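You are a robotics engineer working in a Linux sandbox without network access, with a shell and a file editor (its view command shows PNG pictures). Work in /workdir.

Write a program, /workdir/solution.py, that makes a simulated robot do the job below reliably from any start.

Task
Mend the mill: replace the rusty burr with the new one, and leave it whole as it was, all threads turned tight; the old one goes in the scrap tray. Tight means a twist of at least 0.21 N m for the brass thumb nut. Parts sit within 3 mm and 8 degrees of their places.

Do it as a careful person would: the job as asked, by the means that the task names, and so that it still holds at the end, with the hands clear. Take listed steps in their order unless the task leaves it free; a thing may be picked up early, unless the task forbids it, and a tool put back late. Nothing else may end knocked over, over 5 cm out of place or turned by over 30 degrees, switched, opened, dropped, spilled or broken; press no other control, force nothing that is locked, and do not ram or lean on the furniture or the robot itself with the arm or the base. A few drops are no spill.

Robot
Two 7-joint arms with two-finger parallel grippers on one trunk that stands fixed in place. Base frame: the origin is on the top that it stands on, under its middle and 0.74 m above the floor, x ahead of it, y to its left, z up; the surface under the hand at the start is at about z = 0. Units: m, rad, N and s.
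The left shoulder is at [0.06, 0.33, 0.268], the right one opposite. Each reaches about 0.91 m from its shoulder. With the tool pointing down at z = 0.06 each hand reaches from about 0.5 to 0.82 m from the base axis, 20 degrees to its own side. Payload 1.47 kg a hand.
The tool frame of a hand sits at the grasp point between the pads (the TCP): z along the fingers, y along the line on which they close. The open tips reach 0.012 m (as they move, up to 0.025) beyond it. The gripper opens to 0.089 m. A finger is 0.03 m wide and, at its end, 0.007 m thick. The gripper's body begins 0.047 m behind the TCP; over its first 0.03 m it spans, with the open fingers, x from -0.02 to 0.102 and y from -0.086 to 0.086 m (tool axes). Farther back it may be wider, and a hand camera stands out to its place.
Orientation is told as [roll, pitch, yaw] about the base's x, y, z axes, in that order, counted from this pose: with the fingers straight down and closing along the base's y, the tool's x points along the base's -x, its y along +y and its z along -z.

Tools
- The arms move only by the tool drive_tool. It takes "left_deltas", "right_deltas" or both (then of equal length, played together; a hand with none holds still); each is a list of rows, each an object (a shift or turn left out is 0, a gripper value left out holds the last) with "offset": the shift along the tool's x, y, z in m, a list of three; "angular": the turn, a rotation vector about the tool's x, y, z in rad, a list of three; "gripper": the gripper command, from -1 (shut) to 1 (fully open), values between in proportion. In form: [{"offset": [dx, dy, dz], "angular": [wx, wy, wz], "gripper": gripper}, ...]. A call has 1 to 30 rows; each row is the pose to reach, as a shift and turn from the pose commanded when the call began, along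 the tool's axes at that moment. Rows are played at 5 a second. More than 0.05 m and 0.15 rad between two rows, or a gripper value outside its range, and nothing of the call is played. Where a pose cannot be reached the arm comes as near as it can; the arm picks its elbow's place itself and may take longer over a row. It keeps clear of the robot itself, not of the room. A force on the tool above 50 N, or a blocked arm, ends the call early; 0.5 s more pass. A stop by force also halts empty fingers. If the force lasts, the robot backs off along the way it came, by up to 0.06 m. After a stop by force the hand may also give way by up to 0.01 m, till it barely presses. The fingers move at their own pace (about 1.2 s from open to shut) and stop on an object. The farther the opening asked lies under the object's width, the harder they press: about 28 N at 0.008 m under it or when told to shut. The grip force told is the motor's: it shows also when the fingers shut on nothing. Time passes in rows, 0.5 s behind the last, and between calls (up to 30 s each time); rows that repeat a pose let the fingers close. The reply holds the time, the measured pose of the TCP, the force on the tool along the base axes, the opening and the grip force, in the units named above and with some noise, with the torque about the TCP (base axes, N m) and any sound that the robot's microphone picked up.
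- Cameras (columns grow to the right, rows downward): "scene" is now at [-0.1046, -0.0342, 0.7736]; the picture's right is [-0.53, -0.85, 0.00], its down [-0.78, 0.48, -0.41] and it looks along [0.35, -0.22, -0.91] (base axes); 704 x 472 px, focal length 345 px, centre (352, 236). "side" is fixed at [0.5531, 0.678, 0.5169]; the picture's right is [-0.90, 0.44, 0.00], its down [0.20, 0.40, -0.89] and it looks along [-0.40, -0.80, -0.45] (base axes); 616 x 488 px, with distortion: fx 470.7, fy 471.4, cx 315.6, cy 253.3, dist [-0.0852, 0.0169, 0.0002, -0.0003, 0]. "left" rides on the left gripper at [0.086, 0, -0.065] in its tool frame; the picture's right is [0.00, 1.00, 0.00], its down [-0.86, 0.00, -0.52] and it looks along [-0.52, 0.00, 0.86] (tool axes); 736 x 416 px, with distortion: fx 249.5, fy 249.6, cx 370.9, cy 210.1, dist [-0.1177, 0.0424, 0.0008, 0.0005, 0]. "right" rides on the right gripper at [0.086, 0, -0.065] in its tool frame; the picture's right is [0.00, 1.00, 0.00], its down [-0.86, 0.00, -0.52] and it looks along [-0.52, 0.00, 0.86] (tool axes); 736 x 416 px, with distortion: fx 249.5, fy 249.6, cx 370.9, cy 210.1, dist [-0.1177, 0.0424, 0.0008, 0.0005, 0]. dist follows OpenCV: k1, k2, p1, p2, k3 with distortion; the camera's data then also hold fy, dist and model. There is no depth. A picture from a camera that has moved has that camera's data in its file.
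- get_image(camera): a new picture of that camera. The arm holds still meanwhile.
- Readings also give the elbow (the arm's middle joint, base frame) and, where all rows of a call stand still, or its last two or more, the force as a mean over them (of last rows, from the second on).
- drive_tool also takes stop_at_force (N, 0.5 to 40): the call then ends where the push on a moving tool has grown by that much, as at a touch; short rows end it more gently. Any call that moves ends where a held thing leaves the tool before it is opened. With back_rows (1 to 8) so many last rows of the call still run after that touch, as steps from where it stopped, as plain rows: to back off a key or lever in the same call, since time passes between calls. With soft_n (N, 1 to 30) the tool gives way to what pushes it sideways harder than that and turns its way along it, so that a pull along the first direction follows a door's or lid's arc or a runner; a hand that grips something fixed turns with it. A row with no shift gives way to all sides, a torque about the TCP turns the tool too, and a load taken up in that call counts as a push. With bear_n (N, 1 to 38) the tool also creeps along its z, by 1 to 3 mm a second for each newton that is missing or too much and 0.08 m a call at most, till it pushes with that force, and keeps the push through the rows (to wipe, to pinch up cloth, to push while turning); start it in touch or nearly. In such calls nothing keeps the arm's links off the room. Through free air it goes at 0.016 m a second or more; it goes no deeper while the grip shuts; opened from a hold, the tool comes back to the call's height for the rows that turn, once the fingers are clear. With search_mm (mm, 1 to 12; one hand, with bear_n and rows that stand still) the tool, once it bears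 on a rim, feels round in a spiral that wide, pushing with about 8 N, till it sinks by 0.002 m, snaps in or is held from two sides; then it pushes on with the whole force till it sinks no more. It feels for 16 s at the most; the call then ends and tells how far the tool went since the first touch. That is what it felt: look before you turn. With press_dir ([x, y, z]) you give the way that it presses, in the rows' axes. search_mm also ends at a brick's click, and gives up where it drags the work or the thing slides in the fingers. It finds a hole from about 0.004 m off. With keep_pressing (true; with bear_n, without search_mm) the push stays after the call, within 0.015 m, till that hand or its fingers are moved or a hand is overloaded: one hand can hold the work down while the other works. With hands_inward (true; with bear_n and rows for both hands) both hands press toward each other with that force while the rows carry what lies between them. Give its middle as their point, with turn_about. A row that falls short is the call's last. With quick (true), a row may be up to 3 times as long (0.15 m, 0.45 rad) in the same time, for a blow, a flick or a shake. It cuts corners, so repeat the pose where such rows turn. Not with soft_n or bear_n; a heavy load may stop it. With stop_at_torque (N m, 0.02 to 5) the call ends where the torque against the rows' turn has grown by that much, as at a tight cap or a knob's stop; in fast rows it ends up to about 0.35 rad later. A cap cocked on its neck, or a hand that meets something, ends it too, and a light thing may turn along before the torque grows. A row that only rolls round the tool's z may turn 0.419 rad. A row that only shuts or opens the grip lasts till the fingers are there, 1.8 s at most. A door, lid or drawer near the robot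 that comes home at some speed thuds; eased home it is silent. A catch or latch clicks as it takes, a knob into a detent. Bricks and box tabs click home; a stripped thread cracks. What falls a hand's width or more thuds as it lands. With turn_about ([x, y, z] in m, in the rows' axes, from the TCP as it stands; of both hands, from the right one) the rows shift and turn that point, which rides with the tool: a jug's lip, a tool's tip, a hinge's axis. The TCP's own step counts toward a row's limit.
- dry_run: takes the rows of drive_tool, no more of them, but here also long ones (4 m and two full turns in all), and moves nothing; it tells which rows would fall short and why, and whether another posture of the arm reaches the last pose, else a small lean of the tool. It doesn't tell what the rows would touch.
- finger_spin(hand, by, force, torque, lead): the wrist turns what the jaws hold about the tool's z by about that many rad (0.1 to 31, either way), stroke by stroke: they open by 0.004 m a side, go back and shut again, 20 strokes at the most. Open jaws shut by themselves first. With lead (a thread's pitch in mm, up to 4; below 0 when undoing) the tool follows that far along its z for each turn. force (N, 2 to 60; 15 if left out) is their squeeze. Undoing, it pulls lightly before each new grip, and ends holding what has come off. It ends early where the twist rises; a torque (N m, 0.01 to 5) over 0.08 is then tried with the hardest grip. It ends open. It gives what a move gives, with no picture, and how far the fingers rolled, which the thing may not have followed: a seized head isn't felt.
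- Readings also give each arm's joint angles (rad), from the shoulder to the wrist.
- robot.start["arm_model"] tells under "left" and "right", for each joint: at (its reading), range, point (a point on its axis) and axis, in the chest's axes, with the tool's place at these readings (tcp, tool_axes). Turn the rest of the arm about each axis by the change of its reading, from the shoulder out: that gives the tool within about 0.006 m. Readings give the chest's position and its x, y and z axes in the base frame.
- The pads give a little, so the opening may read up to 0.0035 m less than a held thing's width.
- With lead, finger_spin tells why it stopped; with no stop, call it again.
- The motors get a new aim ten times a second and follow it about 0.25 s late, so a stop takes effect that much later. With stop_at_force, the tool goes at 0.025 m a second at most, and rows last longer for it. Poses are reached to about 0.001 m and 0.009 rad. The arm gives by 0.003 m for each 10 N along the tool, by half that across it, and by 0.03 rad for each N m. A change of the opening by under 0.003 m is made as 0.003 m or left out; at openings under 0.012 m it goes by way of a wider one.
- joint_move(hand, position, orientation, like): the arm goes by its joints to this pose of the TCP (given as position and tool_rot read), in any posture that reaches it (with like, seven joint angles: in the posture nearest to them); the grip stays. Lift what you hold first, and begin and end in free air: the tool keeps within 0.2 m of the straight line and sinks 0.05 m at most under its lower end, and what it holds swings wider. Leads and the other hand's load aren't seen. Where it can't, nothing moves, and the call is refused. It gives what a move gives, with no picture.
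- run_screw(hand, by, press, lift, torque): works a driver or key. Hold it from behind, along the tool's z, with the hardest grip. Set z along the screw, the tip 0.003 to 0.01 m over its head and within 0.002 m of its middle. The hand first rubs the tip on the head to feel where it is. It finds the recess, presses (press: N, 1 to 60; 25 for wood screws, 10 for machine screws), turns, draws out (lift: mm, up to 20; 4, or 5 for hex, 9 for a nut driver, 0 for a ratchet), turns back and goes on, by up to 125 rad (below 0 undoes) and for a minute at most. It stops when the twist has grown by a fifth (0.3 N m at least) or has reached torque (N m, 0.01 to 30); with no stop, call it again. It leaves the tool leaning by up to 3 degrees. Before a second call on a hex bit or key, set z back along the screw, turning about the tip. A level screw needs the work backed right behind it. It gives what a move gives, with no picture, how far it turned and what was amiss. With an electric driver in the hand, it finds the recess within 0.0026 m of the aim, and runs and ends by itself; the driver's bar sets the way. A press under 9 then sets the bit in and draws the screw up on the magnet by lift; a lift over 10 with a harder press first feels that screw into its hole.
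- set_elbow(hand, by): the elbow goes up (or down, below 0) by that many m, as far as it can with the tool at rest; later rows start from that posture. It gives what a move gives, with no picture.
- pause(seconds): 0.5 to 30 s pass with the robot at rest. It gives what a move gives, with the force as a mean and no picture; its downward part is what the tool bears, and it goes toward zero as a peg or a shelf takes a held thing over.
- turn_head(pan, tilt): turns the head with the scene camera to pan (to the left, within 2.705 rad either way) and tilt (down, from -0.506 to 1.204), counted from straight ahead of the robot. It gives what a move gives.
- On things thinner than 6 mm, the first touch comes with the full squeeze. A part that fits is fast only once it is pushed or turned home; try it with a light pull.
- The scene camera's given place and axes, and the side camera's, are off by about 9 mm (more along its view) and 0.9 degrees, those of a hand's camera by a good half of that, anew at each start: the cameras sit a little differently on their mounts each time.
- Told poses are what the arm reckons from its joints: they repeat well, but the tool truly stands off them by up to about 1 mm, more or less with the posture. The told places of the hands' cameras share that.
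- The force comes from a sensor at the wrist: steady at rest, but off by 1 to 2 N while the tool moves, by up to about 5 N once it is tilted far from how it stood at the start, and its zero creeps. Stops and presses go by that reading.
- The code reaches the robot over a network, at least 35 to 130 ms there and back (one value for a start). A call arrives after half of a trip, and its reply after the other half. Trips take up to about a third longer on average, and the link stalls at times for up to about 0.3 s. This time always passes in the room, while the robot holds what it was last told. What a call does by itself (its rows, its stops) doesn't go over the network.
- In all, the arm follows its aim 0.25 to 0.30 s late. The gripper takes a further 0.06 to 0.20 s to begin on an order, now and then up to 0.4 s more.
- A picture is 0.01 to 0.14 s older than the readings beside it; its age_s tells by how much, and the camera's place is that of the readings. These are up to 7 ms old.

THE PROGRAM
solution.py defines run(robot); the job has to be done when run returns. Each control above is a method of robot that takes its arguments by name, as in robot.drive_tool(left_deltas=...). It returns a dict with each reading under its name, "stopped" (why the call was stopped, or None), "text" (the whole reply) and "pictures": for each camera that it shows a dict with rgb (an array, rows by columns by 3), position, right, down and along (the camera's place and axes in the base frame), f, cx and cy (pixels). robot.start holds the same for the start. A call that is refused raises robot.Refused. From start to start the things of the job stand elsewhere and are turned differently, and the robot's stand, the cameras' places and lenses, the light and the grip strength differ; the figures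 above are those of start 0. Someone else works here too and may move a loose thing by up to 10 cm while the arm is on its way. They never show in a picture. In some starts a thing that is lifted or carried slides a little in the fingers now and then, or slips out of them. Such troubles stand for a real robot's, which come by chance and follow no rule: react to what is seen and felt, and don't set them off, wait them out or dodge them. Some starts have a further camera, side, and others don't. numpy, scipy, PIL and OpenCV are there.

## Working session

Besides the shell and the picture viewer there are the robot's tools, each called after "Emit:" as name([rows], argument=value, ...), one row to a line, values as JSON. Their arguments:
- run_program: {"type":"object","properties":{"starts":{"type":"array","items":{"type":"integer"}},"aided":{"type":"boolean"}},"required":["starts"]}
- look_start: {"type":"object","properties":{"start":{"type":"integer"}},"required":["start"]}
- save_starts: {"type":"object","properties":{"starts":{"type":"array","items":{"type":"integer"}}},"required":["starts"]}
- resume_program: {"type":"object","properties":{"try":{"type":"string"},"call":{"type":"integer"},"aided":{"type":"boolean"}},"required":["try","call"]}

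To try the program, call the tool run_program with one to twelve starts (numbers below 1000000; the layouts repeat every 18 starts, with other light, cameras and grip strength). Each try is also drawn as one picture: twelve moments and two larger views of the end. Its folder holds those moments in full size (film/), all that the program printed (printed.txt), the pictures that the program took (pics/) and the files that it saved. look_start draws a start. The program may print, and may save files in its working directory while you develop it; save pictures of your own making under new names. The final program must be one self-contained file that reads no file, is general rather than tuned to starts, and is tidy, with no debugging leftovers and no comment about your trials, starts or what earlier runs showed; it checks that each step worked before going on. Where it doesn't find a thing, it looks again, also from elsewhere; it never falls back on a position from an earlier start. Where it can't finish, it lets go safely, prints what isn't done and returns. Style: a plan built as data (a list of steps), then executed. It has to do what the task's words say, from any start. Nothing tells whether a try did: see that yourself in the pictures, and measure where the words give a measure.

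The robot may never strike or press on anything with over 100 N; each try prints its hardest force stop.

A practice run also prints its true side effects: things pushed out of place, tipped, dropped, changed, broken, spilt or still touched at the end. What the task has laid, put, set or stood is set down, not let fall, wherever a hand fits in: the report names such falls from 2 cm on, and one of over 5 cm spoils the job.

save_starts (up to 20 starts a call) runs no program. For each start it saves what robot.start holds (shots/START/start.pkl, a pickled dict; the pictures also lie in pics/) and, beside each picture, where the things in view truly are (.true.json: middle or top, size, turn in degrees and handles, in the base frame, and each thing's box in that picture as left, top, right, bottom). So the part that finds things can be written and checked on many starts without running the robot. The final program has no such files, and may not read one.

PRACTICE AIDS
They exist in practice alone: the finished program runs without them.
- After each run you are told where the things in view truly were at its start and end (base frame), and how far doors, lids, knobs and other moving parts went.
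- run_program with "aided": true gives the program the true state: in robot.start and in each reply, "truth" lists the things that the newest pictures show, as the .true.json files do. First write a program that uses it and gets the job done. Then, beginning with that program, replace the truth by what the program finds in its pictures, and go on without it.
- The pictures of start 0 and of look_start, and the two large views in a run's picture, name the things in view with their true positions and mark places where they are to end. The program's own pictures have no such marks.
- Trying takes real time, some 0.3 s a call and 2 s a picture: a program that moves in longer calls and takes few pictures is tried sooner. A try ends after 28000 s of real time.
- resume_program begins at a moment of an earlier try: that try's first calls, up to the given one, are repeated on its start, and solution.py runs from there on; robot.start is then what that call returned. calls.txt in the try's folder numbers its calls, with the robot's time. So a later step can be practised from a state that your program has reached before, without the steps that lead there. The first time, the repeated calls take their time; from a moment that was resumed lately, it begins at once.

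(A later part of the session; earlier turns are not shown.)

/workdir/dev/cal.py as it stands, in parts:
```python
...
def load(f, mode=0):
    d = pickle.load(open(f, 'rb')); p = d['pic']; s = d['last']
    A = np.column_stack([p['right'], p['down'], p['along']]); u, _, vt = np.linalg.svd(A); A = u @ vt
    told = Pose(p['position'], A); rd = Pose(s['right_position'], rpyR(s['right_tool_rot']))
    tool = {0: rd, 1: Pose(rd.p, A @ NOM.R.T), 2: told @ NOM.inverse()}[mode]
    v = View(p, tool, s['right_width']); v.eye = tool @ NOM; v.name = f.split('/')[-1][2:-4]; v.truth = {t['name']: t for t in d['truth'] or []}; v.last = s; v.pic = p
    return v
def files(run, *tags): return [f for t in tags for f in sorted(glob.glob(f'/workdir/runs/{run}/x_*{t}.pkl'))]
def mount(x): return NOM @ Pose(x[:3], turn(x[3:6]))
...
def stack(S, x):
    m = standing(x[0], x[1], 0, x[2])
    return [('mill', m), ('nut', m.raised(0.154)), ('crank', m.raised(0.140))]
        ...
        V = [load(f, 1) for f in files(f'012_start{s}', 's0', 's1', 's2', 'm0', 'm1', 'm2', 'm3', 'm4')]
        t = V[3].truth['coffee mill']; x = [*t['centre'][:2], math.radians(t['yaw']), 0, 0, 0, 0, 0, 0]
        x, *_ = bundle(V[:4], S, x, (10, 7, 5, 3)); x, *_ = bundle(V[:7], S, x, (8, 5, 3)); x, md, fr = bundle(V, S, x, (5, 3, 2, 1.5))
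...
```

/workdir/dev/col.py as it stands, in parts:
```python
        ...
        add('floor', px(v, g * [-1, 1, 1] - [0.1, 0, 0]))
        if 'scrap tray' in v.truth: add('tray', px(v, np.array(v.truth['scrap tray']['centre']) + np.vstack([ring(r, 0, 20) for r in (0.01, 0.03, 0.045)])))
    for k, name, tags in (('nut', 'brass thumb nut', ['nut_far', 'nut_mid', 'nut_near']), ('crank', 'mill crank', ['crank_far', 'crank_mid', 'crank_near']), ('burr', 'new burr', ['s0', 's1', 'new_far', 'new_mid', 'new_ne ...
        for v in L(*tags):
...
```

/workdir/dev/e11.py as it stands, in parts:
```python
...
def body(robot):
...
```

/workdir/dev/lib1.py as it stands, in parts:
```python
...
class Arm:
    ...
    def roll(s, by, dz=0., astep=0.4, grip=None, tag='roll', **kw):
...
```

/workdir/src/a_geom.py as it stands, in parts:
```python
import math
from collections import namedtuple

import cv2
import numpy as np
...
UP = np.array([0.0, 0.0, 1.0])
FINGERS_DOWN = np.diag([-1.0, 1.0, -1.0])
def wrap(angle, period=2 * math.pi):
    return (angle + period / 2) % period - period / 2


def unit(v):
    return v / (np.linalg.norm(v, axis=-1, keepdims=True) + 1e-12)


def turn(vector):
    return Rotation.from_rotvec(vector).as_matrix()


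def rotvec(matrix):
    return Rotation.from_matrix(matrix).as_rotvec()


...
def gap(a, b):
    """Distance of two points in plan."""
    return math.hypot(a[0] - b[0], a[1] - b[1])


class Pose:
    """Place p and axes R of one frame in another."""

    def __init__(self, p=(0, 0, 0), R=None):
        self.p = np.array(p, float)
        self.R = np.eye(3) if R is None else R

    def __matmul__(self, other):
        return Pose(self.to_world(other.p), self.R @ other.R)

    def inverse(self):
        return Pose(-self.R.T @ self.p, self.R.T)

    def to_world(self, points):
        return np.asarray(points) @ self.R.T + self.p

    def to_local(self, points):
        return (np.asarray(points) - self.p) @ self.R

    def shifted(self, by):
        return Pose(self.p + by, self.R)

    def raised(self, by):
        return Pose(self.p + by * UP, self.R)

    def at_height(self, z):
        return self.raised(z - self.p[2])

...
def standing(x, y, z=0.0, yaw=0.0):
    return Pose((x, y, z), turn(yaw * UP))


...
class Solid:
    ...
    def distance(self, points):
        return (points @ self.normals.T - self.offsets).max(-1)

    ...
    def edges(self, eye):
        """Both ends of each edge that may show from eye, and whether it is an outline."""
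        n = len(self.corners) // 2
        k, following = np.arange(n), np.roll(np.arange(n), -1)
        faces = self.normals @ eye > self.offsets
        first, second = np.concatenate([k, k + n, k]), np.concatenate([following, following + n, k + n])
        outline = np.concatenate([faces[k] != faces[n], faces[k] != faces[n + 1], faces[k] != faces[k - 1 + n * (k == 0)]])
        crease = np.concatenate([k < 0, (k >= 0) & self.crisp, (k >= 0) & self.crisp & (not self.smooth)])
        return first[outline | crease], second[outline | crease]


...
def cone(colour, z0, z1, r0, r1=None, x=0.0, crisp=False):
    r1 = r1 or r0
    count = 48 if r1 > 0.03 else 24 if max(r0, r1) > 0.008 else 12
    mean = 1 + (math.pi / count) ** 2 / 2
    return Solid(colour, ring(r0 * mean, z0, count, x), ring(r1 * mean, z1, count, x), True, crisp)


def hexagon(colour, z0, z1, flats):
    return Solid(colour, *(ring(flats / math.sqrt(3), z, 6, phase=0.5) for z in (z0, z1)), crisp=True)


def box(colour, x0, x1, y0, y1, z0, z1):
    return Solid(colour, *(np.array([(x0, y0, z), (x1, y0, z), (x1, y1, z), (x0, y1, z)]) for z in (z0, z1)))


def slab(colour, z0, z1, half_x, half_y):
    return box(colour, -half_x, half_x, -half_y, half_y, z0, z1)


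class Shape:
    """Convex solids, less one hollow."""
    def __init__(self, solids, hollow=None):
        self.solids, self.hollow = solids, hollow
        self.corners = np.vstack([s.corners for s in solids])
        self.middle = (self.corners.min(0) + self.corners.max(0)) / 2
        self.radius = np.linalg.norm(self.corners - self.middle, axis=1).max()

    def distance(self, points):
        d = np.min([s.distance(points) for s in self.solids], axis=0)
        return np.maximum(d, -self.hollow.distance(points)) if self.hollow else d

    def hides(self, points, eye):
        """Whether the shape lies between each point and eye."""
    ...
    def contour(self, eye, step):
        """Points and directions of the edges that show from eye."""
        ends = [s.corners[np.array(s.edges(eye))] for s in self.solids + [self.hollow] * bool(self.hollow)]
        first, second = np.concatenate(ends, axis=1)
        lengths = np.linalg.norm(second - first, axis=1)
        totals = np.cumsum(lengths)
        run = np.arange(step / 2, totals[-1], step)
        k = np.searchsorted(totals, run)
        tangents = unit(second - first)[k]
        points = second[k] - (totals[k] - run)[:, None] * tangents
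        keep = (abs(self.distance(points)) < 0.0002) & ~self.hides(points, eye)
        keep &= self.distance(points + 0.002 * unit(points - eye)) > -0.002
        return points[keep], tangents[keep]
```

View /workdir/v/m.png

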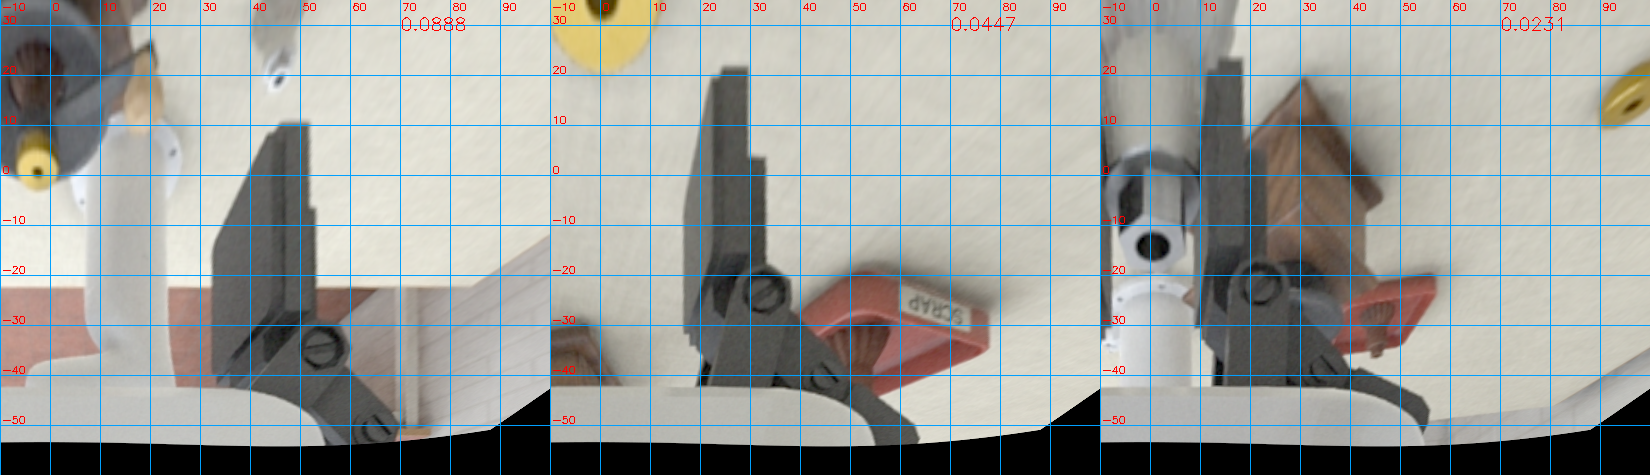

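```bash
cd /workdir/src && python - <<'E'
s=open('a_geom.py').read()
s=s.replace("""        outline = np.concatenate([faces[k] != faces[n], faces[k] != faces[n + 1], faces[k] != faces[k - 1 + n * (k == 0)]])
        crease = np.concatenate([k < 0, (k >= 0) & self.crisp, (k >= 0) & self.crisp & (not self.smooth)])
        return first[outline | crease], second[outline | crease]
""","""        sides = faces[:n]
        shows = np.concatenate([sides != faces[n], (sides != faces[n + 1]) | self.crisp,
                                (sides != np.roll(sides, 1)) | (self.crisp and not self.smooth)])
        return self.corners[np.array([first[shows], second[shows]])]

    def filling(self, step):
        \"\"\"Points spread through the body.\"\"\"
        low, high = self.corners.min(0), self.corners.max(0)
        counts = np.maximum(1, np.round((high - low) / step))
        points = grid(*(a + (np.arange(n) + 0.5) / n * (b - a) for a, b, n in zip(low, high, counts)))
        return points[self.distance(points) < -0.001]
""").replace('"""Both ends of each edge that may show from eye, and whether it is an outline."""','"""Both ends of each outline or crisp edge, as seen from eye."""')
s=s.replace("""        ends = [s.corners[np.array(s.edges(eye))] for s in self.solids + [self.hollow] * bool(self.hollow)]
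        first, second = np.concatenate(ends, axis=1)
""","""        first, second = np.concatenate([s.edges(eye) for s in self.solids + [self.hollow] if s], axis=1)
""").replace("""        keep &= self.distance(points + 0.002 * unit(points - eye)) > -0.002
""","")
s=s.replace("""        self.radius = np.linalg.norm(self.corners - self.middle, axis=1).max()
""","""        self.radius = np.linalg.norm(self.corners - self.middle, axis=1).max()
        self.grain = min(self.radius / 4, 0.0045 if self.radius < 0.07 else 0.02)
        self.filling = {}
        for solid in solids:
            points = solid.filling(self.grain)
            self.filling.setdefault(solid.colour, []).extend(points[self.distance(points) < -0.001])
""")
s=s.replace('''class Pose:
''','''def grid(*axes):
    return np.stack(np.meshgrid(*axes, indexing="ij"), -1).reshape(-1, len(axes))


def ramp(x, zero, one):
    return np.clip((x - zero) / (one - zero), 0, 1)


class Pose:
''')
s=s.replace("import math\nfrom collections import namedtuple\n","import math\nfrom dataclasses import dataclass\nfrom functools import cached_property\n")
open('a_geom.py','w').write(s)
E
cat > b_things.py <<'E'


# ------------------------------------------------------------------ the things of the job

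@dataclass(eq=False)
class Thing:
    name: str
    shape: Shape
    mark: tuple             # colour, middle and radius of the patch by which it is spotted
    period: float           # the turn after which it looks the same; 0 if it always does
    grips: tuple = ()       # per grip: its middle, its width, how far before it the TCP stands
    lying: float = 0.0      # its tilt when it lies on its side


def burr(name, colour):
    shape = Shape([cone(colour, 0.0007, 0.027, 0.0211, 0.0115), cone(colour, 0.027, 0.0463, 0.0115, crisp=True),
                   hexagon(colour, 0.0463, 0.0572, 0.0151)], cone(None, 0, 0.0573, 0.0041, crisp=True))
    grips = (((0, 0, 0.037), 0.023, 0.019), ((0, 0, 0.043), 0.023, 0.019))
    return Thing(name, shape, (colour, (0, 0, 0.02), 0.015), math.pi / 3, grips, 1.77)


NEW_BURR = burr("new burr", "steel")
OLD_BURR = burr("rusty burr", "rust")
NUT = Thing("thumb nut",
            Shape([cone("brass", 0, 0.0049, 0.009), cone("brass", 0.0049, 0.0167, 0.0149, crisp=True)],
                  cone(None, -0.0001, 0.0168, 0.004, crisp=True)),
            ("brass", (0, 0, 0.01), 0.012), 0, (((0, 0, 0.011), 0.030, 0.016),), math.pi / 2)
KNOB = 0.0798
CRANK = Thing("crank",
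              Shape([cone("black", 0, 0.014, 0.0158, crisp=True),
                     box("black", 0.012, 0.085, -0.0069, 0.0069, 0.0015, 0.0045),
                     cone("wood", 0.0045, 0.0244, 0.0052, 0.0118, KNOB), cone("wood", 0.0244, 0.0356, 0.0118, x=KNOB),
                     cone("wood", 0.0356, 0.0406, 0.0118, 0.0073, KNOB)], hexagon(None, -0.0001, 0.0141, 0.0156)),
              ("wood", (KNOB, 0, 0.028), 0.011), 2 * math.pi,
              (((0, 0, 0.007), 0.033, 0.020), ((KNOB, 0, 0.030), 0.023, 0.019)), math.pi / 2)
SPINDLE_TOP = 0.165
MILL = Thing("mill",
             Shape([slab("dark", 0.0017, 0.0108, 0.0652, 0.0652), slab("dark", 0.0108, 0.0815, 0.052, 0.052),
                    slab("dark", 0.0815, 0.0847, 0.0625, 0.0625), cone("dark", 0.0847, 0.122, 0.025, 0.0548),
                    cone("dark", 0.122, 0.1242, 0.0548)], cone(None, 0.1, 0.1243, 0.023, 0.0497, crisp=True)),
             ("dark", (0, 0, 0.065), 0.06), math.pi / 2)
SPINDLE = Shape([cone("dark", 0.094, SPINDLE_TOP, 0.004)])
TRAY = Thing("scrap tray",
             Shape([slab("red", 0, 0.025, 0.058, 0.048)], slab(None, 0.004, 0.0251, 0.055, 0.045)),
             ("red", (0, 0, 0.012), 0.045), math.pi)
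TRAY_FLOOR = 0.004
SEAT = {OLD_BURR: 0.094, NEW_BURR: 0.094, CRANK: 0.140, NUT: 0.154}    # heights of the parts' feet on the mill
PITCH = 0.00125


def tip_reach(opening):
    return float(np.interp(opening, (0, 0.02, 0.04, 0.06, 0.089), (0.0244, 0.0254, 0.0242, 0.0212, 0.0124)))


def finger_boxes(opening):
    """The fingers and their links in the tool frame."""
    tip, inner = tip_reach(opening), opening / 2
    pieces = ((0, 0.007, 0, 0.018), (0, 0.010, 0.018, 0.042), (0, 0.018, 0.040, 0.055), (-0.01, 0.042, 0.055, 0.085))
    return [box(None, -0.016, 0.016, *sorted((side * (inner + a), side * (inner + b))), tip - far, tip - near)
            for a, b, near, far in pieces for side in (-1, 1)]
E
cat > c_view.py <<'E'


# ------------------------------------------------------------------ pictures

class Camera:
    """What is learnt about the hand camera: its place on the tool and how it renders the table."""

    def __init__(self):
        self.mount = None
        self.table = None


class View:
    """One picture of the hand camera, with the tool's pose and opening at that moment."""

    def __init__(self, camera, picture, tool, opening):
        self.camera, self.tool, self.opening = camera, tool, opening
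        self.rgb = cv2.GaussianBlur(picture["rgb"].astype(np.float32), (0, 0), 0.6)
        self.focal = np.array([picture["f"], picture.get("fy", picture["f"])])
        self.centre = np.array([picture["cx"], picture["cy"]])
        self.dist = picture.get("dist", (0, 0, 0, 0, 0))
        if camera.mount is None:
            axes = np.column_stack([picture["right"], picture["down"], picture["along"]])
            camera.mount = tool.inverse() @ Pose(picture["position"], turn(rotvec(axes)))
            ahead = grid(np.linspace(-0.2, 0.1, 30), np.linspace(-0.25, 0.25, 50), [0]) + tool.at_height(0).p
            camera.table = np.percentile(self.read(self.rgb, self.project(ahead)), 65, axis=0)

    @property
    def eye(self):
        return self.tool @ self.camera.mount

    def project(self, points, mount=None):
        q = (self.tool @ (mount or self.camera.mount)).to_local(points)
        x, y = (q[..., i] / np.maximum(q[..., 2], 1e-3) for i in (0, 1))
        k1, k2, p1, p2, k3 = self.dist
        r2 = np.minimum(x * x + y * y, 9.0)
        gain = 1 + r2 * (k1 + r2 * (k2 + r2 * k3))
        return np.stack([x * gain + 2 * p1 * x * y + p2 * (r2 + 2 * x * x),
                         y * gain + 2 * p2 * x * y + p1 * (r2 + 2 * y * y)], -1) * self.focal + self.centre

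    @staticmethod
    def read(image, pixels):
        columns, rows = (np.clip(pixels[..., i] + 0.5, 0, image.shape[1 - i] - 1).astype(int) for i in (0, 1))
        return image[rows, columns]

    def clear(self):
        """1 where the picture shows the room, 0 where the hand covers it and along its border."""
        mask = np.zeros(self.rgb.shape[:2], np.uint8)
        mask[4:round(0.87 * len(mask)), 4:-4] = 1
        for solid in finger_boxes(self.opening):
            pixels = self.project(self.tool.to_world(solid.corners)).clip(-5000, 5000)
            cv2.fillConvexPoly(mask, cv2.convexHull(pixels.round().astype(np.int32)), 0)
        return cv2.erode(mask, np.ones((5, 5))).astype(np.float32)

    @cached_property
    def colours(self):
        """How well each pixel fits each colour, judged against the table's."""
        logs = np.log((self.rgb + 6) / (self.camera.table + 6)).astype(np.float32)
        light, red, blue = logs[..., 1], logs[..., 0] - logs[..., 1], logs[..., 2] - logs[..., 1]
        coarse = ndimage.percentile_filter(light[::8, ::8], 65, size=11)
        shade = light - cv2.resize(cv2.blur(coarse, (5, 5)), light.shape[::-1])
        table = ramp(abs(red), 0.08, 0.04) * ramp(abs(blue), 0.09, 0.05) * ramp(light, -0.75, -0.55)
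        return {
            "table": table,
            "brass": ramp(blue, -0.3, -0.45),
            "wood": ramp(abs(red - 0.18), 0.13, 0.08) * ramp(abs(blue + 0.21), 0.17, 0.1) * ramp(light, -1.2, -0.9),
            "black": ramp(light, -0.6, -0.9) * ramp(red, 0.14, 0.06),
            "dark": ramp(light, -0.6, -0.9) * ramp(red, 0.5, 0.38),
            "red": ramp(red, 0.42, 0.52) * ramp(light, -1.7, -1.3),
            "rust": ramp(red, 0.12, 0.22) * ramp(light, -0.95, -1.25) * ramp(blue, 0.07, 0) * ramp(blue, -0.5, -0.35),
            "steel": (ramp(abs(red + 0.02), 0.12, 0.07) * ramp(blue, -0.14, -0.07) * ramp(light, -1.2, -0.85)
                      * np.maximum(ramp(shade, -0.08, -0.25), ramp(blue, 0.04, 0.1))),
        }

    @cached_property
    def grain(self):
        """The direction of the edges at each pixel, as cosine and sine of twice their normal's angle."""
        root = cv2.GaussianBlur(np.sqrt(self.rgb), (0, 0), 0.6)
        dy, dx = np.gradient(root, axis=(0, 1))
        xx, yy, xy = (dx * dx).sum(2), (dy * dy).sum(2), (dx * dy).sum(2)
        return cv2.GaussianBlur(np.dstack([xx - yy, 2 * xy]) / (xx + yy + 0.15)[..., None], (0, 0), 1.2)

    def outline(self, shape, pose, others=()):
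        """The contour points of a shape that the others leave in view, their pixels and normals."""
        eye = self.eye.p
        step = np.linalg.norm(eye - pose.to_world(shape.middle)) / self.focal[0] * max(2.5, 50 * shape.radius)
        points, tangents = shape.contour(pose.to_local(eye), step)
        points, tangents = pose.to_world(points), tangents @ pose.R.T
        for other, where in others:
            shown = ~other.hides(where.to_local(points), where.to_local(eye))
            points, tangents = points[shown], tangents[shown]
        pixels = self.project(points)
        return points, pixels, unit(self.project(points + 1e-4 * tangents) - pixels)[:, ::-1] * (1, -1)

    def nearest_edges(self, pixels, normals, reach):
        """How far along each normal the best edge lies, and how sure it is."""
        s = np.arange(-reach - 1, reach + 1.01, 0.25)
        line = pixels[:, None] + s[:, None] * normals[:, None]
        beside = (normals[:, ::-1] * (1, -1))[:, None]
        profile = sum(cv2.remap(self.rgb, (line + k * beside).astype(np.float32), None, cv2.INTER_LINEAR,
                                borderMode=cv2.BORDER_REPLICATE) for k in (-1, 0, 1)) / 3
        slope, s = np.linalg.norm(profile[:, 4:] - profile[:, :-4], axis=2), s[2:-2]
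        before, here, after = slope[:, :-2], slope[:, 1:-1], slope[:, 2:]
        peaks = np.where((here > before) & (here >= after), here, 0)
        best = np.argmax(np.sqrt(peaks) / (1 + (s[1:-1] / reach) ** 2), axis=1)
        before, here, after, peak = (a[np.arange(len(best)), best] for a in (before, here, after, peaks))
        vertex = np.clip((before - after) / (2 * (before - 2 * here + after) - 1e-6), -0.5, 0.5)
        return s[best + 1] + 0.25 * vertex, ramp(peak, 3, 15)


# ------------------------------------------------------------------ finding things in pictures

ON_TABLE = np.array([0.01, 0.01, 0, 0, 0, 0.3])                 # how far a fit may shift and turn a thing
ANYHOW = np.array([0.01, 0.01, 0.01, 0.3, 0.3, 0.3])
MOUNT_PLAY = np.array([0.005, 0.005, 0.007, 0.008, 0.008, 0.008])


def nudge(x):
    return Pose(x[:3], turn(x[3:6]))


def fit(views, bodies, frame, play, others=(), reaches=(5, 3, 2, 1.5), calibrate=False):
    """Draws a rigid group of (shape, pose) onto the edges in the views, within the play along the frame's axes.

    Returns the first body's new pose and the share of the outline that meets an edge.
    With calibrate, the camera's mount is corrected as well.
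    """
    camera, play = views[0].camera, np.concatenate([play, MOUNT_PLAY * calibrate])
    mount, x, free, masks = camera.mount, np.zeros(12), np.flatnonzero(play), [v.clear() for v in views]

    def motion(y):
        return frame @ nudge(y * play) @ frame.inverse()

    for reach in reaches:
        moved, rows, misses, weights = motion(x), [], [], []
        placed = [(shape, moved @ pose) for shape, pose in bodies]
        trials = [(motion(y) @ moved.inverse(), mount @ nudge((y * play)[6:])) for y in x + 0.01 * np.eye(12)[free]]
        for view, mask in zip(views, masks):
            found = [view.outline(*body, placed[:i] + placed[i + 1:] + list(others)) for i, body in enumerate(placed)]
            points, pixels, normals = (np.vstack(a) for a in zip(*found))
            points, pixels, normals = (a[view.read(mask, pixels) > 0] for a in (points, pixels, normals))
            if len(points):
                miss, weight = view.nearest_edges(pixels, normals, reach)
                rows.append(np.column_stack([((view.project(m.to_world(points), c) - pixels) * normals).sum(1) / 0.01
                                             for m, c in trials]))
                misses.append(miss)
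                weights.append(weight)
        if sum(map(len, misses)) < 15:
            return bodies[0][1], 0.0
        slopes, miss, weight, step = np.vstack(rows), np.concatenate(misses), np.concatenate(weights), 0 * x[free]
        for _ in range(4):
            w = weight ** 2 / (1 + ((miss - slopes @ step) * 3 / reach) ** 2)
            step = np.linalg.solve(slopes.T * w @ slopes + np.eye(len(free)), slopes.T @ (w * miss) - x[free])
        x[free] += step
        camera.mount = mount @ nudge((x * play)[6:])
    return motion(x) @ bodies[0][1], float(np.mean(weight * np.exp(-(miss - slopes @ step) ** 2)))


def likeness(views, masks, bodies, shifts, edges=True):
    """For each shift of the bodies, how well the views show their colours and outlines (about 0 to 1)."""
    sums = {}

    def add(key, values, seen):
        sums[key] = sums.get(key, 0) + np.array([(values * seen).sum(1), seen.sum(1) + 0.1 * seen.shape[1]])

    for view, mask in zip(views, masks):
        middle = bodies[0][1].to_world(bodies[0][0].middle)
        moves = (view.project(middle + shifts) - view.project(middle))[:, None]
        for shape, pose in bodies:
            for colour, points in shape.filling.items():
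                pixels = view.project(pose.to_world(points[::1 + len(points) // 60])) + moves
                add(colour, view.read(view.colours[colour], pixels), view.read(mask, pixels))
            if edges:
                _, pixels, normals = view.outline(shape, pose)
                doubled = np.column_stack([normals[:, 0] ** 2 - normals[:, 1] ** 2, 2 * normals.prod(1)])
                add("edges", (view.read(view.grain, pixels + moves) * doubled).sum(2), view.read(mask, pixels + moves))
    shares = {key: 1.1 * total / count for key, (total, count) in sums.items()}
    outline = shares.pop("edges", None)
    colour = np.mean(list(shares.values()), axis=0)
    return (colour + outline) / 2 if edges else colour


def sightings(views, thing, places, count):
    """Those of the places where the views best show the thing's mark against other colours."""
    colour, _, radius = thing.mark
    total, seen = np.zeros(len(places)), np.zeros(len(places))
    for view in views:
        mask, pixels = view.clear(), view.project(places)
        size = view.focal[0] * radius / np.linalg.norm(places - view.eye.p, axis=1)
        table = cv2.integral(view.colours[colour] * mask)
        sums = [sum(a * b * view.read(table, pixels + np.outer(size * k, (a, b))) for a in (-1, 1) for b in (-1, 1))
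                for k in (0.8, 1.8, 2.6)]
        inside, around = sums[0] / (1.6 * size) ** 2, (sums[2] - sums[1]) / (14 * size ** 2)
        shown = view.read(mask, pixels)
        total += shown * np.sqrt(np.clip(inside - around, 0, 1))
        seen += shown
    score, best = total / (seen + 0.5), []
    while len(best) < count and score.max() > 0.3:
        best.append(places[score.argmax()])
        score[np.linalg.norm(places - best[-1], axis=1) < 0.02 + radius] = 0
    return best
E
cd ../dev && cat > off.py <<'E'
import glob, pickle, os, time, sys
for f in sorted(glob.glob('/workdir/src/[a-c]_*.py')): exec(compile(open(f).read(), f, 'exec'))
np.set_printoptions(precision=1, suppress=True, linewidth=200)
TN = {NUT: 'brass thumb nut', CRANK: 'mill crank', OLD_BURR: 'rusty burr', NEW_BURR: 'new burr', MILL: 'coffee mill', TRAY: 'scrap tray'}
def rpyR(r): return Rotation.from_euler('xyz', r).as_matrix() @ FINGERS_DOWN
def load(cam, f):
    d = pickle.load(open(f, 'rb')); s = d['last']
    v = View(cam, d['pic'], Pose(s['right_position'], rpyR(s['right_tool_rot'])), s['right_width'])
    v.name = f.split('/')[-1][2:-4]; v.truth = {t['name']: t for t in d['truth'] or []}; v.last = s; return v
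def files(run, *tags): return [f for t in tags for f in sorted(glob.glob(f'/workdir/runs/{run}/x_*{t}.pkl'))]
def true(v, th):
    t = v.truth.get(TN[th])
    if not t: return None
    R = turn(math.radians(t['yaw']) * UP); return Pose(np.array(t['centre']) - R @ MID[th], R)
MID = {NUT: (0, 0, 0.0085), CRANK: (0.038, 0, 0.021), OLD_BURR: (0, 0, 0.0285), NEW_BURR: (0, 0, 0.0285), MILL: (0, 0, 0.083), TRAY: (0, 0, 0.0125)}
def err(ps, v, th):
    t = v.truth[TN[th]]
    return np.r_[(ps.to_world(MID[th]) - t['centre']) * 1000, math.degrees(wrap(ps.yaw - math.radians(t['yaw']), th.period)) if th.period else 0, math.degrees(ps.tilt) - t['tilt']]
def draw(v, bodies, ctr=None, half=75, sc=2.5, mask=True, txt=''):
    c = v.project(bodies[0][1].to_world(bodies[0][0].middle) if ctr is None else ctr); x0 = int(np.clip(c[0] - half, 0, 736 - 2 * half)); y0 = int(np.clip(c[1] - half, 0, 416 - 2 * half))
    im = 255 * (v.rgb / 255) ** 0.7
    if mask: im[..., 2] += 50 * (1 - v.clear())
    im = cv2.resize(im[y0:y0 + 2 * half, x0:x0 + 2 * half].clip(0, 255).astype(np.uint8), None, fx=sc, fy=sc, interpolation=cv2.INTER_CUBIC)
    for i, b in enumerate(bodies):
        for u in (v.outline(*b, bodies[:i] + bodies[i + 1:])[1] - (x0, y0) + 0.5) * sc - 0.5: cv2.circle(im, tuple(np.round(u * 8).astype(int).clip(-9999, 99999)), 7, (0, 255, 0), -1, cv2.LINE_AA, 3)
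    cv2.putText(im, v.name + ' ' + txt, (4, 14), 0, 0.45, (255, 255, 0)); return im[:, :, ::-1]
def sheet(ims, cols, out='/workdir/v/m.png'):
    ims = list(ims)
    while len(ims) % cols: ims.append(ims[0] * 0)
    cv2.imwrite(out, np.vstack([np.hstack(ims[i:i + cols]) for i in range(0, len(ims), cols)]))
STARTS = [0, 1, 2, 3, 5, 8, 9, 10, 12, 13, 15, 16]
def whole(m): return [(MILL.shape, m), (CRANK.shape, m.raised(0.14)), (NUT.shape, m.raised(0.154))]
def cams():
    out = {}
    for s, (p, R, t, mp, my) in pickle.load(open('/workdir/dev/cams.pkl', 'rb')).items():
        c = Camera(); c.mount = Pose(p, R); c.table = t; out[s] = c, standing(*mp, my)
    return out
E
cat > t4.py <<'E'
from off import *
out = {}
for s in STARTS:
    t0 = time.time(); cam = Camera(); V = [load(cam, f) for f in files(f'012_start{s}', 's0', 's1', 's2', 'm0', 'm1', 'm2', 'm3', 'm4')]
    W = V[:3]; masks = [v.clear() for v in W]
    xy = lambda z, st=0.008: grid(np.arange(0, 0.7, st), np.arange(-0.75, 0.45, st), [z])
    C = sightings(W, MILL, xy(0.065), 3); sh = grid(*[np.arange(-0.04, 0.041, 0.005)] * 2, [0]); best = []
    for c in C:
        for yaw in np.arange(0, 6.28, 0.15):
            m = standing(c[0], c[1], 0, yaw); sc = likeness(W, masks, whole(m), sh, edges=False); best.append((sc.max(), m.shifted(sh[sc.argmax()])))
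    sc, m = max(best, key=lambda b: b[0]); e0 = err(m, V[3], MILL); t1 = time.time()
    m, q = fit(V[:4], whole(m), m, ON_TABLE, reaches=(10, 8, 6, 4, 3), calibrate=True)
    m, q = fit(V[:7], whole(m), m, ON_TABLE, reaches=(6, 4, 3, 2), calibrate=True)
    m, q = fit(V, whole(m), m, ON_TABLE, calibrate=True)
    print(s, len(C), round(sc, 2), e0[[0, 1, 3]], err(m, V[3], MILL)[[0, 1, 3]], round(q, 2), cam.mount.p * 1000, f'{t1-t0:.1f}s {time.time()-t1:.1f}s', end=' | ')
    out[s] = (cam.mount.p, cam.mount.R, cam.table, m.p, m.yaw)
    for th in (TRAY, NEW_BURR):
        C = sightings(W, th, xy(th.mark[1][2], 0.005), 6); t = next(true(v, th) for v in V if true(v, th))
        print([round(gap(c, t.p) * 1000) for c in C], end=' ')
    print()
pickle.dump(out, open('cams.pkl', 'wb'))
E
export OMP_NUM_THREADS=1; python t4.py
```

```text
0 3 0.78 [-2.  -4.  -3.6] [-0.1  0.4  0.4] 0.63 [ 87.9  -3.7 -60.2] 1.3s 0.9s | [5, 65, 67, 61] [2, 274, 239, 318, 108, 515] 
1 3 0.71 [12.   4.  -5.6] [6.3 1.4 0.2] 0.26 [ 92.4   4.4 -67.7] 1.3s 0.9s | [16, 60, 66, 50, 416] [103, 10, 136, 527, 170, 401] 
2 3 0.8 [0.  2.  0.6] [ 0.6 -0.7  0.3] 0.68 [ 85.1   2.5 -63. ] 0.9s 0.7s | [15, 50, 59] [1, 216, 259, 339, 322, 595] 
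3 3 0.73 [-4.   4.  -1.6] [-0.2  0.1  0.4] 0.65 [ 89.9  -0.2 -65.7] 0.9s 0.7s | [10, 59, 66, 69, 58, 475] [14, 378, 300, 29, 376, 348] 
5 3 0.75 [ 0.  -4.  -3.1] [ 0.3  0.2 -0.1] 0.66 [ 88.6  -2.3 -68.9] 1.0s 0.6s | [7, 60, 72] [4, 173, 442, 145, 703, 585] 
8 3 0.78 [ 3.   6.  -2.2] [-0.3  0.4  0.1] 0.66 [ 88.    2.6 -69.6] 0.8s 0.6s | [5, 66, 65, 69, 61, 63] [5, 99, 137, 156, 553, 149] 
9 3 0.75 [11.  12.  -6.8] [2.8 4.7 0.7] 0.3 [ 94.4   0.2 -77. ] 1.2s 0.6s | [16, 54, 53, 81] [13, 211, 250, 218, 794, 707] 
10 3 0.8 [ 4. -4.  0.] [-0.6 -1.   0.3] 0.6 [ 86.7  -1.4 -69.3] 0.8s 0.6s | [4, 68, 62, 61, 69] [4, 242, 277, 701, 207, 731] 
12 3 0.69 [  3.  -19.   -2.6] [  6.  -13.5  -1.7] 0.19 [ 84.1  10.  -75. ] 0.8s 0.6s | [29, 36, 82, 54, 481] [15, 259, 93, 372, 332, 318] 
13 3 0.8 [ 6.  -1.  -4.2] [-0.2 -0.1 -0. ] 0.6 [ 86.3  -4.  -65.8] 0.9s 0.7s | [7, 60, 70, 68, 59] [4, 241, 262, 272, 210, 285] 
15 3 0.83 [11.   3.  -5.8] [ 0.2  0.3 -0.2] 0.62 [ 80.7  -0.9 -59.3] 1.0s 0.7s | [11, 57, 71, 58, 457, 71] [157, 195, 383, 17, 361, 434] 
16 3 0.77 [-3.   4.  -0.6] [-0.4  0.9  0.3] 0.61 [ 89.2  -0.5 -69.9] 0.9s 0.7s | [7, 59, 72, 64] [193, 168, 428, 650, 407, 682] 
```

```bash
cd /workdir; ls -la . src dev | head -120; cat src/a_geom.py
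```

```text
.:
total 52
drwxr-xr-x  9 agent agent  4096 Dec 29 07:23 .
drwxr-xr-x 22 root  root   4096 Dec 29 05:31 ..
drwxr-xr-x  2 agent agent  4096 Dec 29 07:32 dev
drwxr-xr-x  2 agent agent  4096 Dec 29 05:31 pics
drwxr-xr-x 29 agent agent  4096 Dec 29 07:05 runs
drwxr-xr-x 20 agent agent  4096 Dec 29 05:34 shots
-rw-r--r--  1 agent agent 15043 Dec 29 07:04 solution.py
drwxr-xr-x  2 agent agent  4096 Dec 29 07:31 src
drwxr-xr-x  3 agent agent  4096 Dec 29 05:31 start0
drwxr-xr-x  2 agent agent  4096 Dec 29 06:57 v

dev:
total 148
drwxr-xr-x 2 agent agent 4096 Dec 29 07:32 .
drwxr-xr-x 9 agent agent 4096 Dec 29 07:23 ..
-rw-r--r-- 1 agent agent 1044 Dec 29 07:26 D.pkl
-rw-r--r-- 1 agent agent 1370 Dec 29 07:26 cal.pkl
-rw-r--r-- 1 agent agent 4460 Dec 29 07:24 cal.py
-rw-r--r-- 1 agent agent 3372 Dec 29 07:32 cams.pkl
-rw-r--r-- 1 agent agent 2729 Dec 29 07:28 col.py
-rw-r--r-- 1 agent agent 1676 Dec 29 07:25 dims.py
-rw-r--r-- 1 agent agent 1112 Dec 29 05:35 e1.py
-rw-r--r-- 1 agent agent 2519 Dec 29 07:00 e10.py
-rw-r--r-- 1 agent agent 8880 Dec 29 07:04 e11.py
-rw-r--r-- 1 agent agent 1165 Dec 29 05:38 e2.py
-rw-r--r-- 1 agent agent  300 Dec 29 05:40 e3.py
-rw-r--r-- 1 agent agent 2113 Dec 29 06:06 e4.py
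-rw-r--r-- 1 agent agent 1429 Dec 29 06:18 e5.py
-rw-r--r-- 1 agent agent 3305 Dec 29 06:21 e6.py
-rw-r--r-- 1 agent agent 3990 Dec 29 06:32 e7.py
-rw-r--r-- 1 agent agent 1100 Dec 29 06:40 e8.py
-rw-r--r-- 1 agent agent  500 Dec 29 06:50 e9.py
-rw-r--r-- 1 agent agent 4999 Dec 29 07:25 fitdims.py
-rw-r--r-- 1 agent agent  192 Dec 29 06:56 fix7.npy
-rw-r--r-- 1 agent agent  648 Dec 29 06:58 lay.py
-rw-r--r-- 1 agent agent 3464 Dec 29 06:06 lib0.py
-rw-r--r-- 1 agent agent 6163 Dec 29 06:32 lib1.py
-rw-r--r-- 1 agent agent  745 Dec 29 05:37 mont.py
-rw-r--r-- 1 agent agent 2728 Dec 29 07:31 off.py
-rwxr-xr-x 1 agent agent  169 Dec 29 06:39 pr.sh
-rw-r--r-- 1 agent agent 1834 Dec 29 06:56 t1.py
-rw-r--r-- 1 agent agent 2507 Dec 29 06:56 t2.py
-rw-r--r-- 1 agent agent  931 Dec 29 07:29 t3.py
-rw-r--r-- 1 agent agent 1429 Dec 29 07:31 t4.py
-rw-r--r-- 1 agent agent 1829 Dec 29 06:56 vis0.py

src:
total 36
drwxr-xr-x 2 agent agent  4096 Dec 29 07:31 .
drwxr-xr-x 9 agent agent  4096 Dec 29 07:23 ..
-rw-r--r-- 1 agent agent  7066 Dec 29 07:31 a_geom.py
-rw-r--r-- 1 agent agent  3225 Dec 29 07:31 b_things.py
-rw-r--r-- 1 agent agent  2413 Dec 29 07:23 b_view.py
-rw-r--r-- 1 agent agent 11016 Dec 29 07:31 c_view.py
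import math
from dataclasses import dataclass
from functools import cached_property

import cv2
import numpy as np
from scipy import ndimage
from scipy.spatial.transform import Rotation

# ------------------------------------------------------------------ poses

UP = np.array([0.0, 0.0, 1.0])
FINGERS_DOWN = np.diag([-1.0, 1.0, -1.0])


def wrap(angle, period=2 * math.pi):
    return (angle + period / 2) % period - period / 2


def unit(v):
    return v / (np.linalg.norm(v, axis=-1, keepdims=True) + 1e-12)


def turn(vector):
    return Rotation.from_rotvec(vector).as_matrix()


def rotvec(matrix):
    return Rotation.from_matrix(matrix).as_rotvec()


def bearing(v):
    return math.atan2(v[1], v[0])


def level(angle):
    return np.array([math.cos(angle), math.sin(angle), 0.0])


def gap(a, b):
    """Distance of two points in plan."""
    return math.hypot(a[0] - b[0], a[1] - b[1])


def grid(*axes):
    return np.stack(np.meshgrid(*axes, indexing="ij"), -1).reshape(-1, len(axes))


def ramp(x, zero, one):
    return np.clip((x - zero) / (one - zero), 0, 1)


class Pose:
    """Place p and axes R of one frame in another."""

    def __init__(self, p=(0, 0, 0), R=None):
        self.p = np.array(p, float)
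        self.R = np.eye(3) if R is None else R

    def __matmul__(self, other):
        return Pose(self.to_world(other.p), self.R @ other.R)

    def inverse(self):
        return Pose(-self.R.T @ self.p, self.R.T)

    def to_world(self, points):
        return np.asarray(points) @ self.R.T + self.p

    def to_local(self, points):
        return (np.asarray(points) - self.p) @ self.R

    def shifted(self, by):
        return Pose(self.p + by, self.R)

    def raised(self, by):
        return Pose(self.p + by * UP, self.R)

    def at_height(self, z):
        return self.raised(z - self.p[2])

    def turned(self, vector, about=None):
        about, R = self.p if about is None else about, turn(vector)
        return Pose(about + R @ (self.p - about), R @ self.R)

    @property
    def yaw(self):
        return bearing(self.R[:, 0])

    @property
    def tilt(self):
        return math.acos(np.clip(self.R[2, 2], -1, 1))


def standing(x, y, z=0.0, yaw=0.0):
    return Pose((x, y, z), turn(yaw * UP))


# ------------------------------------------------------------------ shapes

class Solid:
    """A convex body between two level polygons that are alike but for their size."""

    def __init__(self, colour, low, high, smooth=False, crisp=False):
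        self.colour, self.smooth, self.crisp = colour, smooth, crisp
        self.corners = np.vstack([low, high])
        sides = unit(np.cross(np.roll(low, -1, 0) - low, high - low))
        self.normals = np.vstack([sides, -UP, UP])
        self.offsets = (self.normals * np.vstack([low, low[0], high[0]])).sum(1)

    def distance(self, points):
        return (points @ self.normals.T - self.offsets).max(-1)

    def crossing(self, points, ways, grown):
        """From where to where each ray runs inside the body."""
        speed = ways @ self.normals.T
        at = (self.offsets + grown - points @ self.normals.T) / np.where(abs(speed) < 1e-9, 1e-9, speed)
        return np.where(speed < 0, at, -1).max(1), np.where(speed >= 0, at, 1).min(1)

    def edges(self, eye):
        """Both ends of each outline or crisp edge, as seen from eye."""
        n = len(self.corners) // 2
        k, following = np.arange(n), np.roll(np.arange(n), -1)
        faces = self.normals @ eye > self.offsets
        first, second = np.concatenate([k, k + n, k]), np.concatenate([following, following + n, k + n])
        sides = faces[:n]
        shows = np.concatenate([sides != faces[n], (sides != faces[n + 1]) | self.crisp,
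                                (sides != np.roll(sides, 1)) | (self.crisp and not self.smooth)])
        return self.corners[np.array([first[shows], second[shows]])]

    def filling(self, step):
        """Points spread through the body."""
        low, high = self.corners.min(0), self.corners.max(0)
        counts = np.maximum(1, np.round((high - low) / step))
        points = grid(*(a + (np.arange(n) + 0.5) / n * (b - a) for a, b, n in zip(low, high, counts)))
        return points[self.distance(points) < -0.001]


def ring(radius, z, count, x=0.0, phase=0.0):
    return np.array([radius * level(2 * math.pi * (k + phase) / count) + (x, 0, z) for k in range(count)])


def cone(colour, z0, z1, r0, r1=None, x=0.0, crisp=False):
    r1 = r1 or r0
    count = 48 if r1 > 0.03 else 24 if max(r0, r1) > 0.008 else 12
    mean = 1 + (math.pi / count) ** 2 / 2
    return Solid(colour, ring(r0 * mean, z0, count, x), ring(r1 * mean, z1, count, x), True, crisp)


def hexagon(colour, z0, z1, flats):
    return Solid(colour, *(ring(flats / math.sqrt(3), z, 6, phase=0.5) for z in (z0, z1)), crisp=True)


def box(colour, x0, x1, y0, y1, z0, z1):
    return Solid(colour, *(np.array([(x0, y0, z), (x1, y0, z), (x1, y1, z), (x0, y1, z)]) for z in (z0, z1)))


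def slab(colour, z0, z1, half_x, half_y):
    return box(colour, -half_x, half_x, -half_y, half_y, z0, z1)


class Shape:
    """Convex solids, less one hollow."""

    def __init__(self, solids, hollow=None):
        self.solids, self.hollow = solids, hollow
        self.corners = np.vstack([s.corners for s in solids])
        self.middle = (self.corners.min(0) + self.corners.max(0)) / 2
        self.radius = np.linalg.norm(self.corners - self.middle, axis=1).max()
        self.grain = min(self.radius / 4, 0.0045 if self.radius < 0.07 else 0.02)
        self.filling = {}
        for solid in solids:
            points = solid.filling(self.grain)
            self.filling.setdefault(solid.colour, []).extend(points[self.distance(points) < -0.001])

    def distance(self, points):
        d = np.min([s.distance(points) for s in self.solids], axis=0)
        return np.maximum(d, -self.hollow.distance(points)) if self.hollow else d

    def hides(self, points, eye):
        """Whether the shape lies between each point and eye."""
        ways, skin = unit(eye - points), 0.00015
        free = self.hollow.crossing(points, ways, skin) if self.hollow else (1, -1)
        hidden = np.zeros(len(points), bool)
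        for solid in self.solids:
            enter, leave = solid.crossing(points, ways, -skin)
            enter = np.maximum(enter, 0)
            hidden |= (leave > enter) & ((enter < free[0]) | (leave > free[1]))
        return hidden

    def contour(self, eye, step):
        """Points and directions of the edges that show from eye."""
        first, second = np.concatenate([s.edges(eye) for s in self.solids + [self.hollow] if s], axis=1)
        lengths = np.linalg.norm(second - first, axis=1)
        totals = np.cumsum(lengths)
        run = np.arange(step / 2, totals[-1], step)
        k = np.searchsorted(totals, run)
        tangents = unit(second - first)[k]
        points = second[k] - (totals[k] - run)[:, None] * tangents
        keep = (abs(self.distance(points)) < 0.0002) & ~self.hides(points, eye)
        return points[keep], tangents[keep]
```

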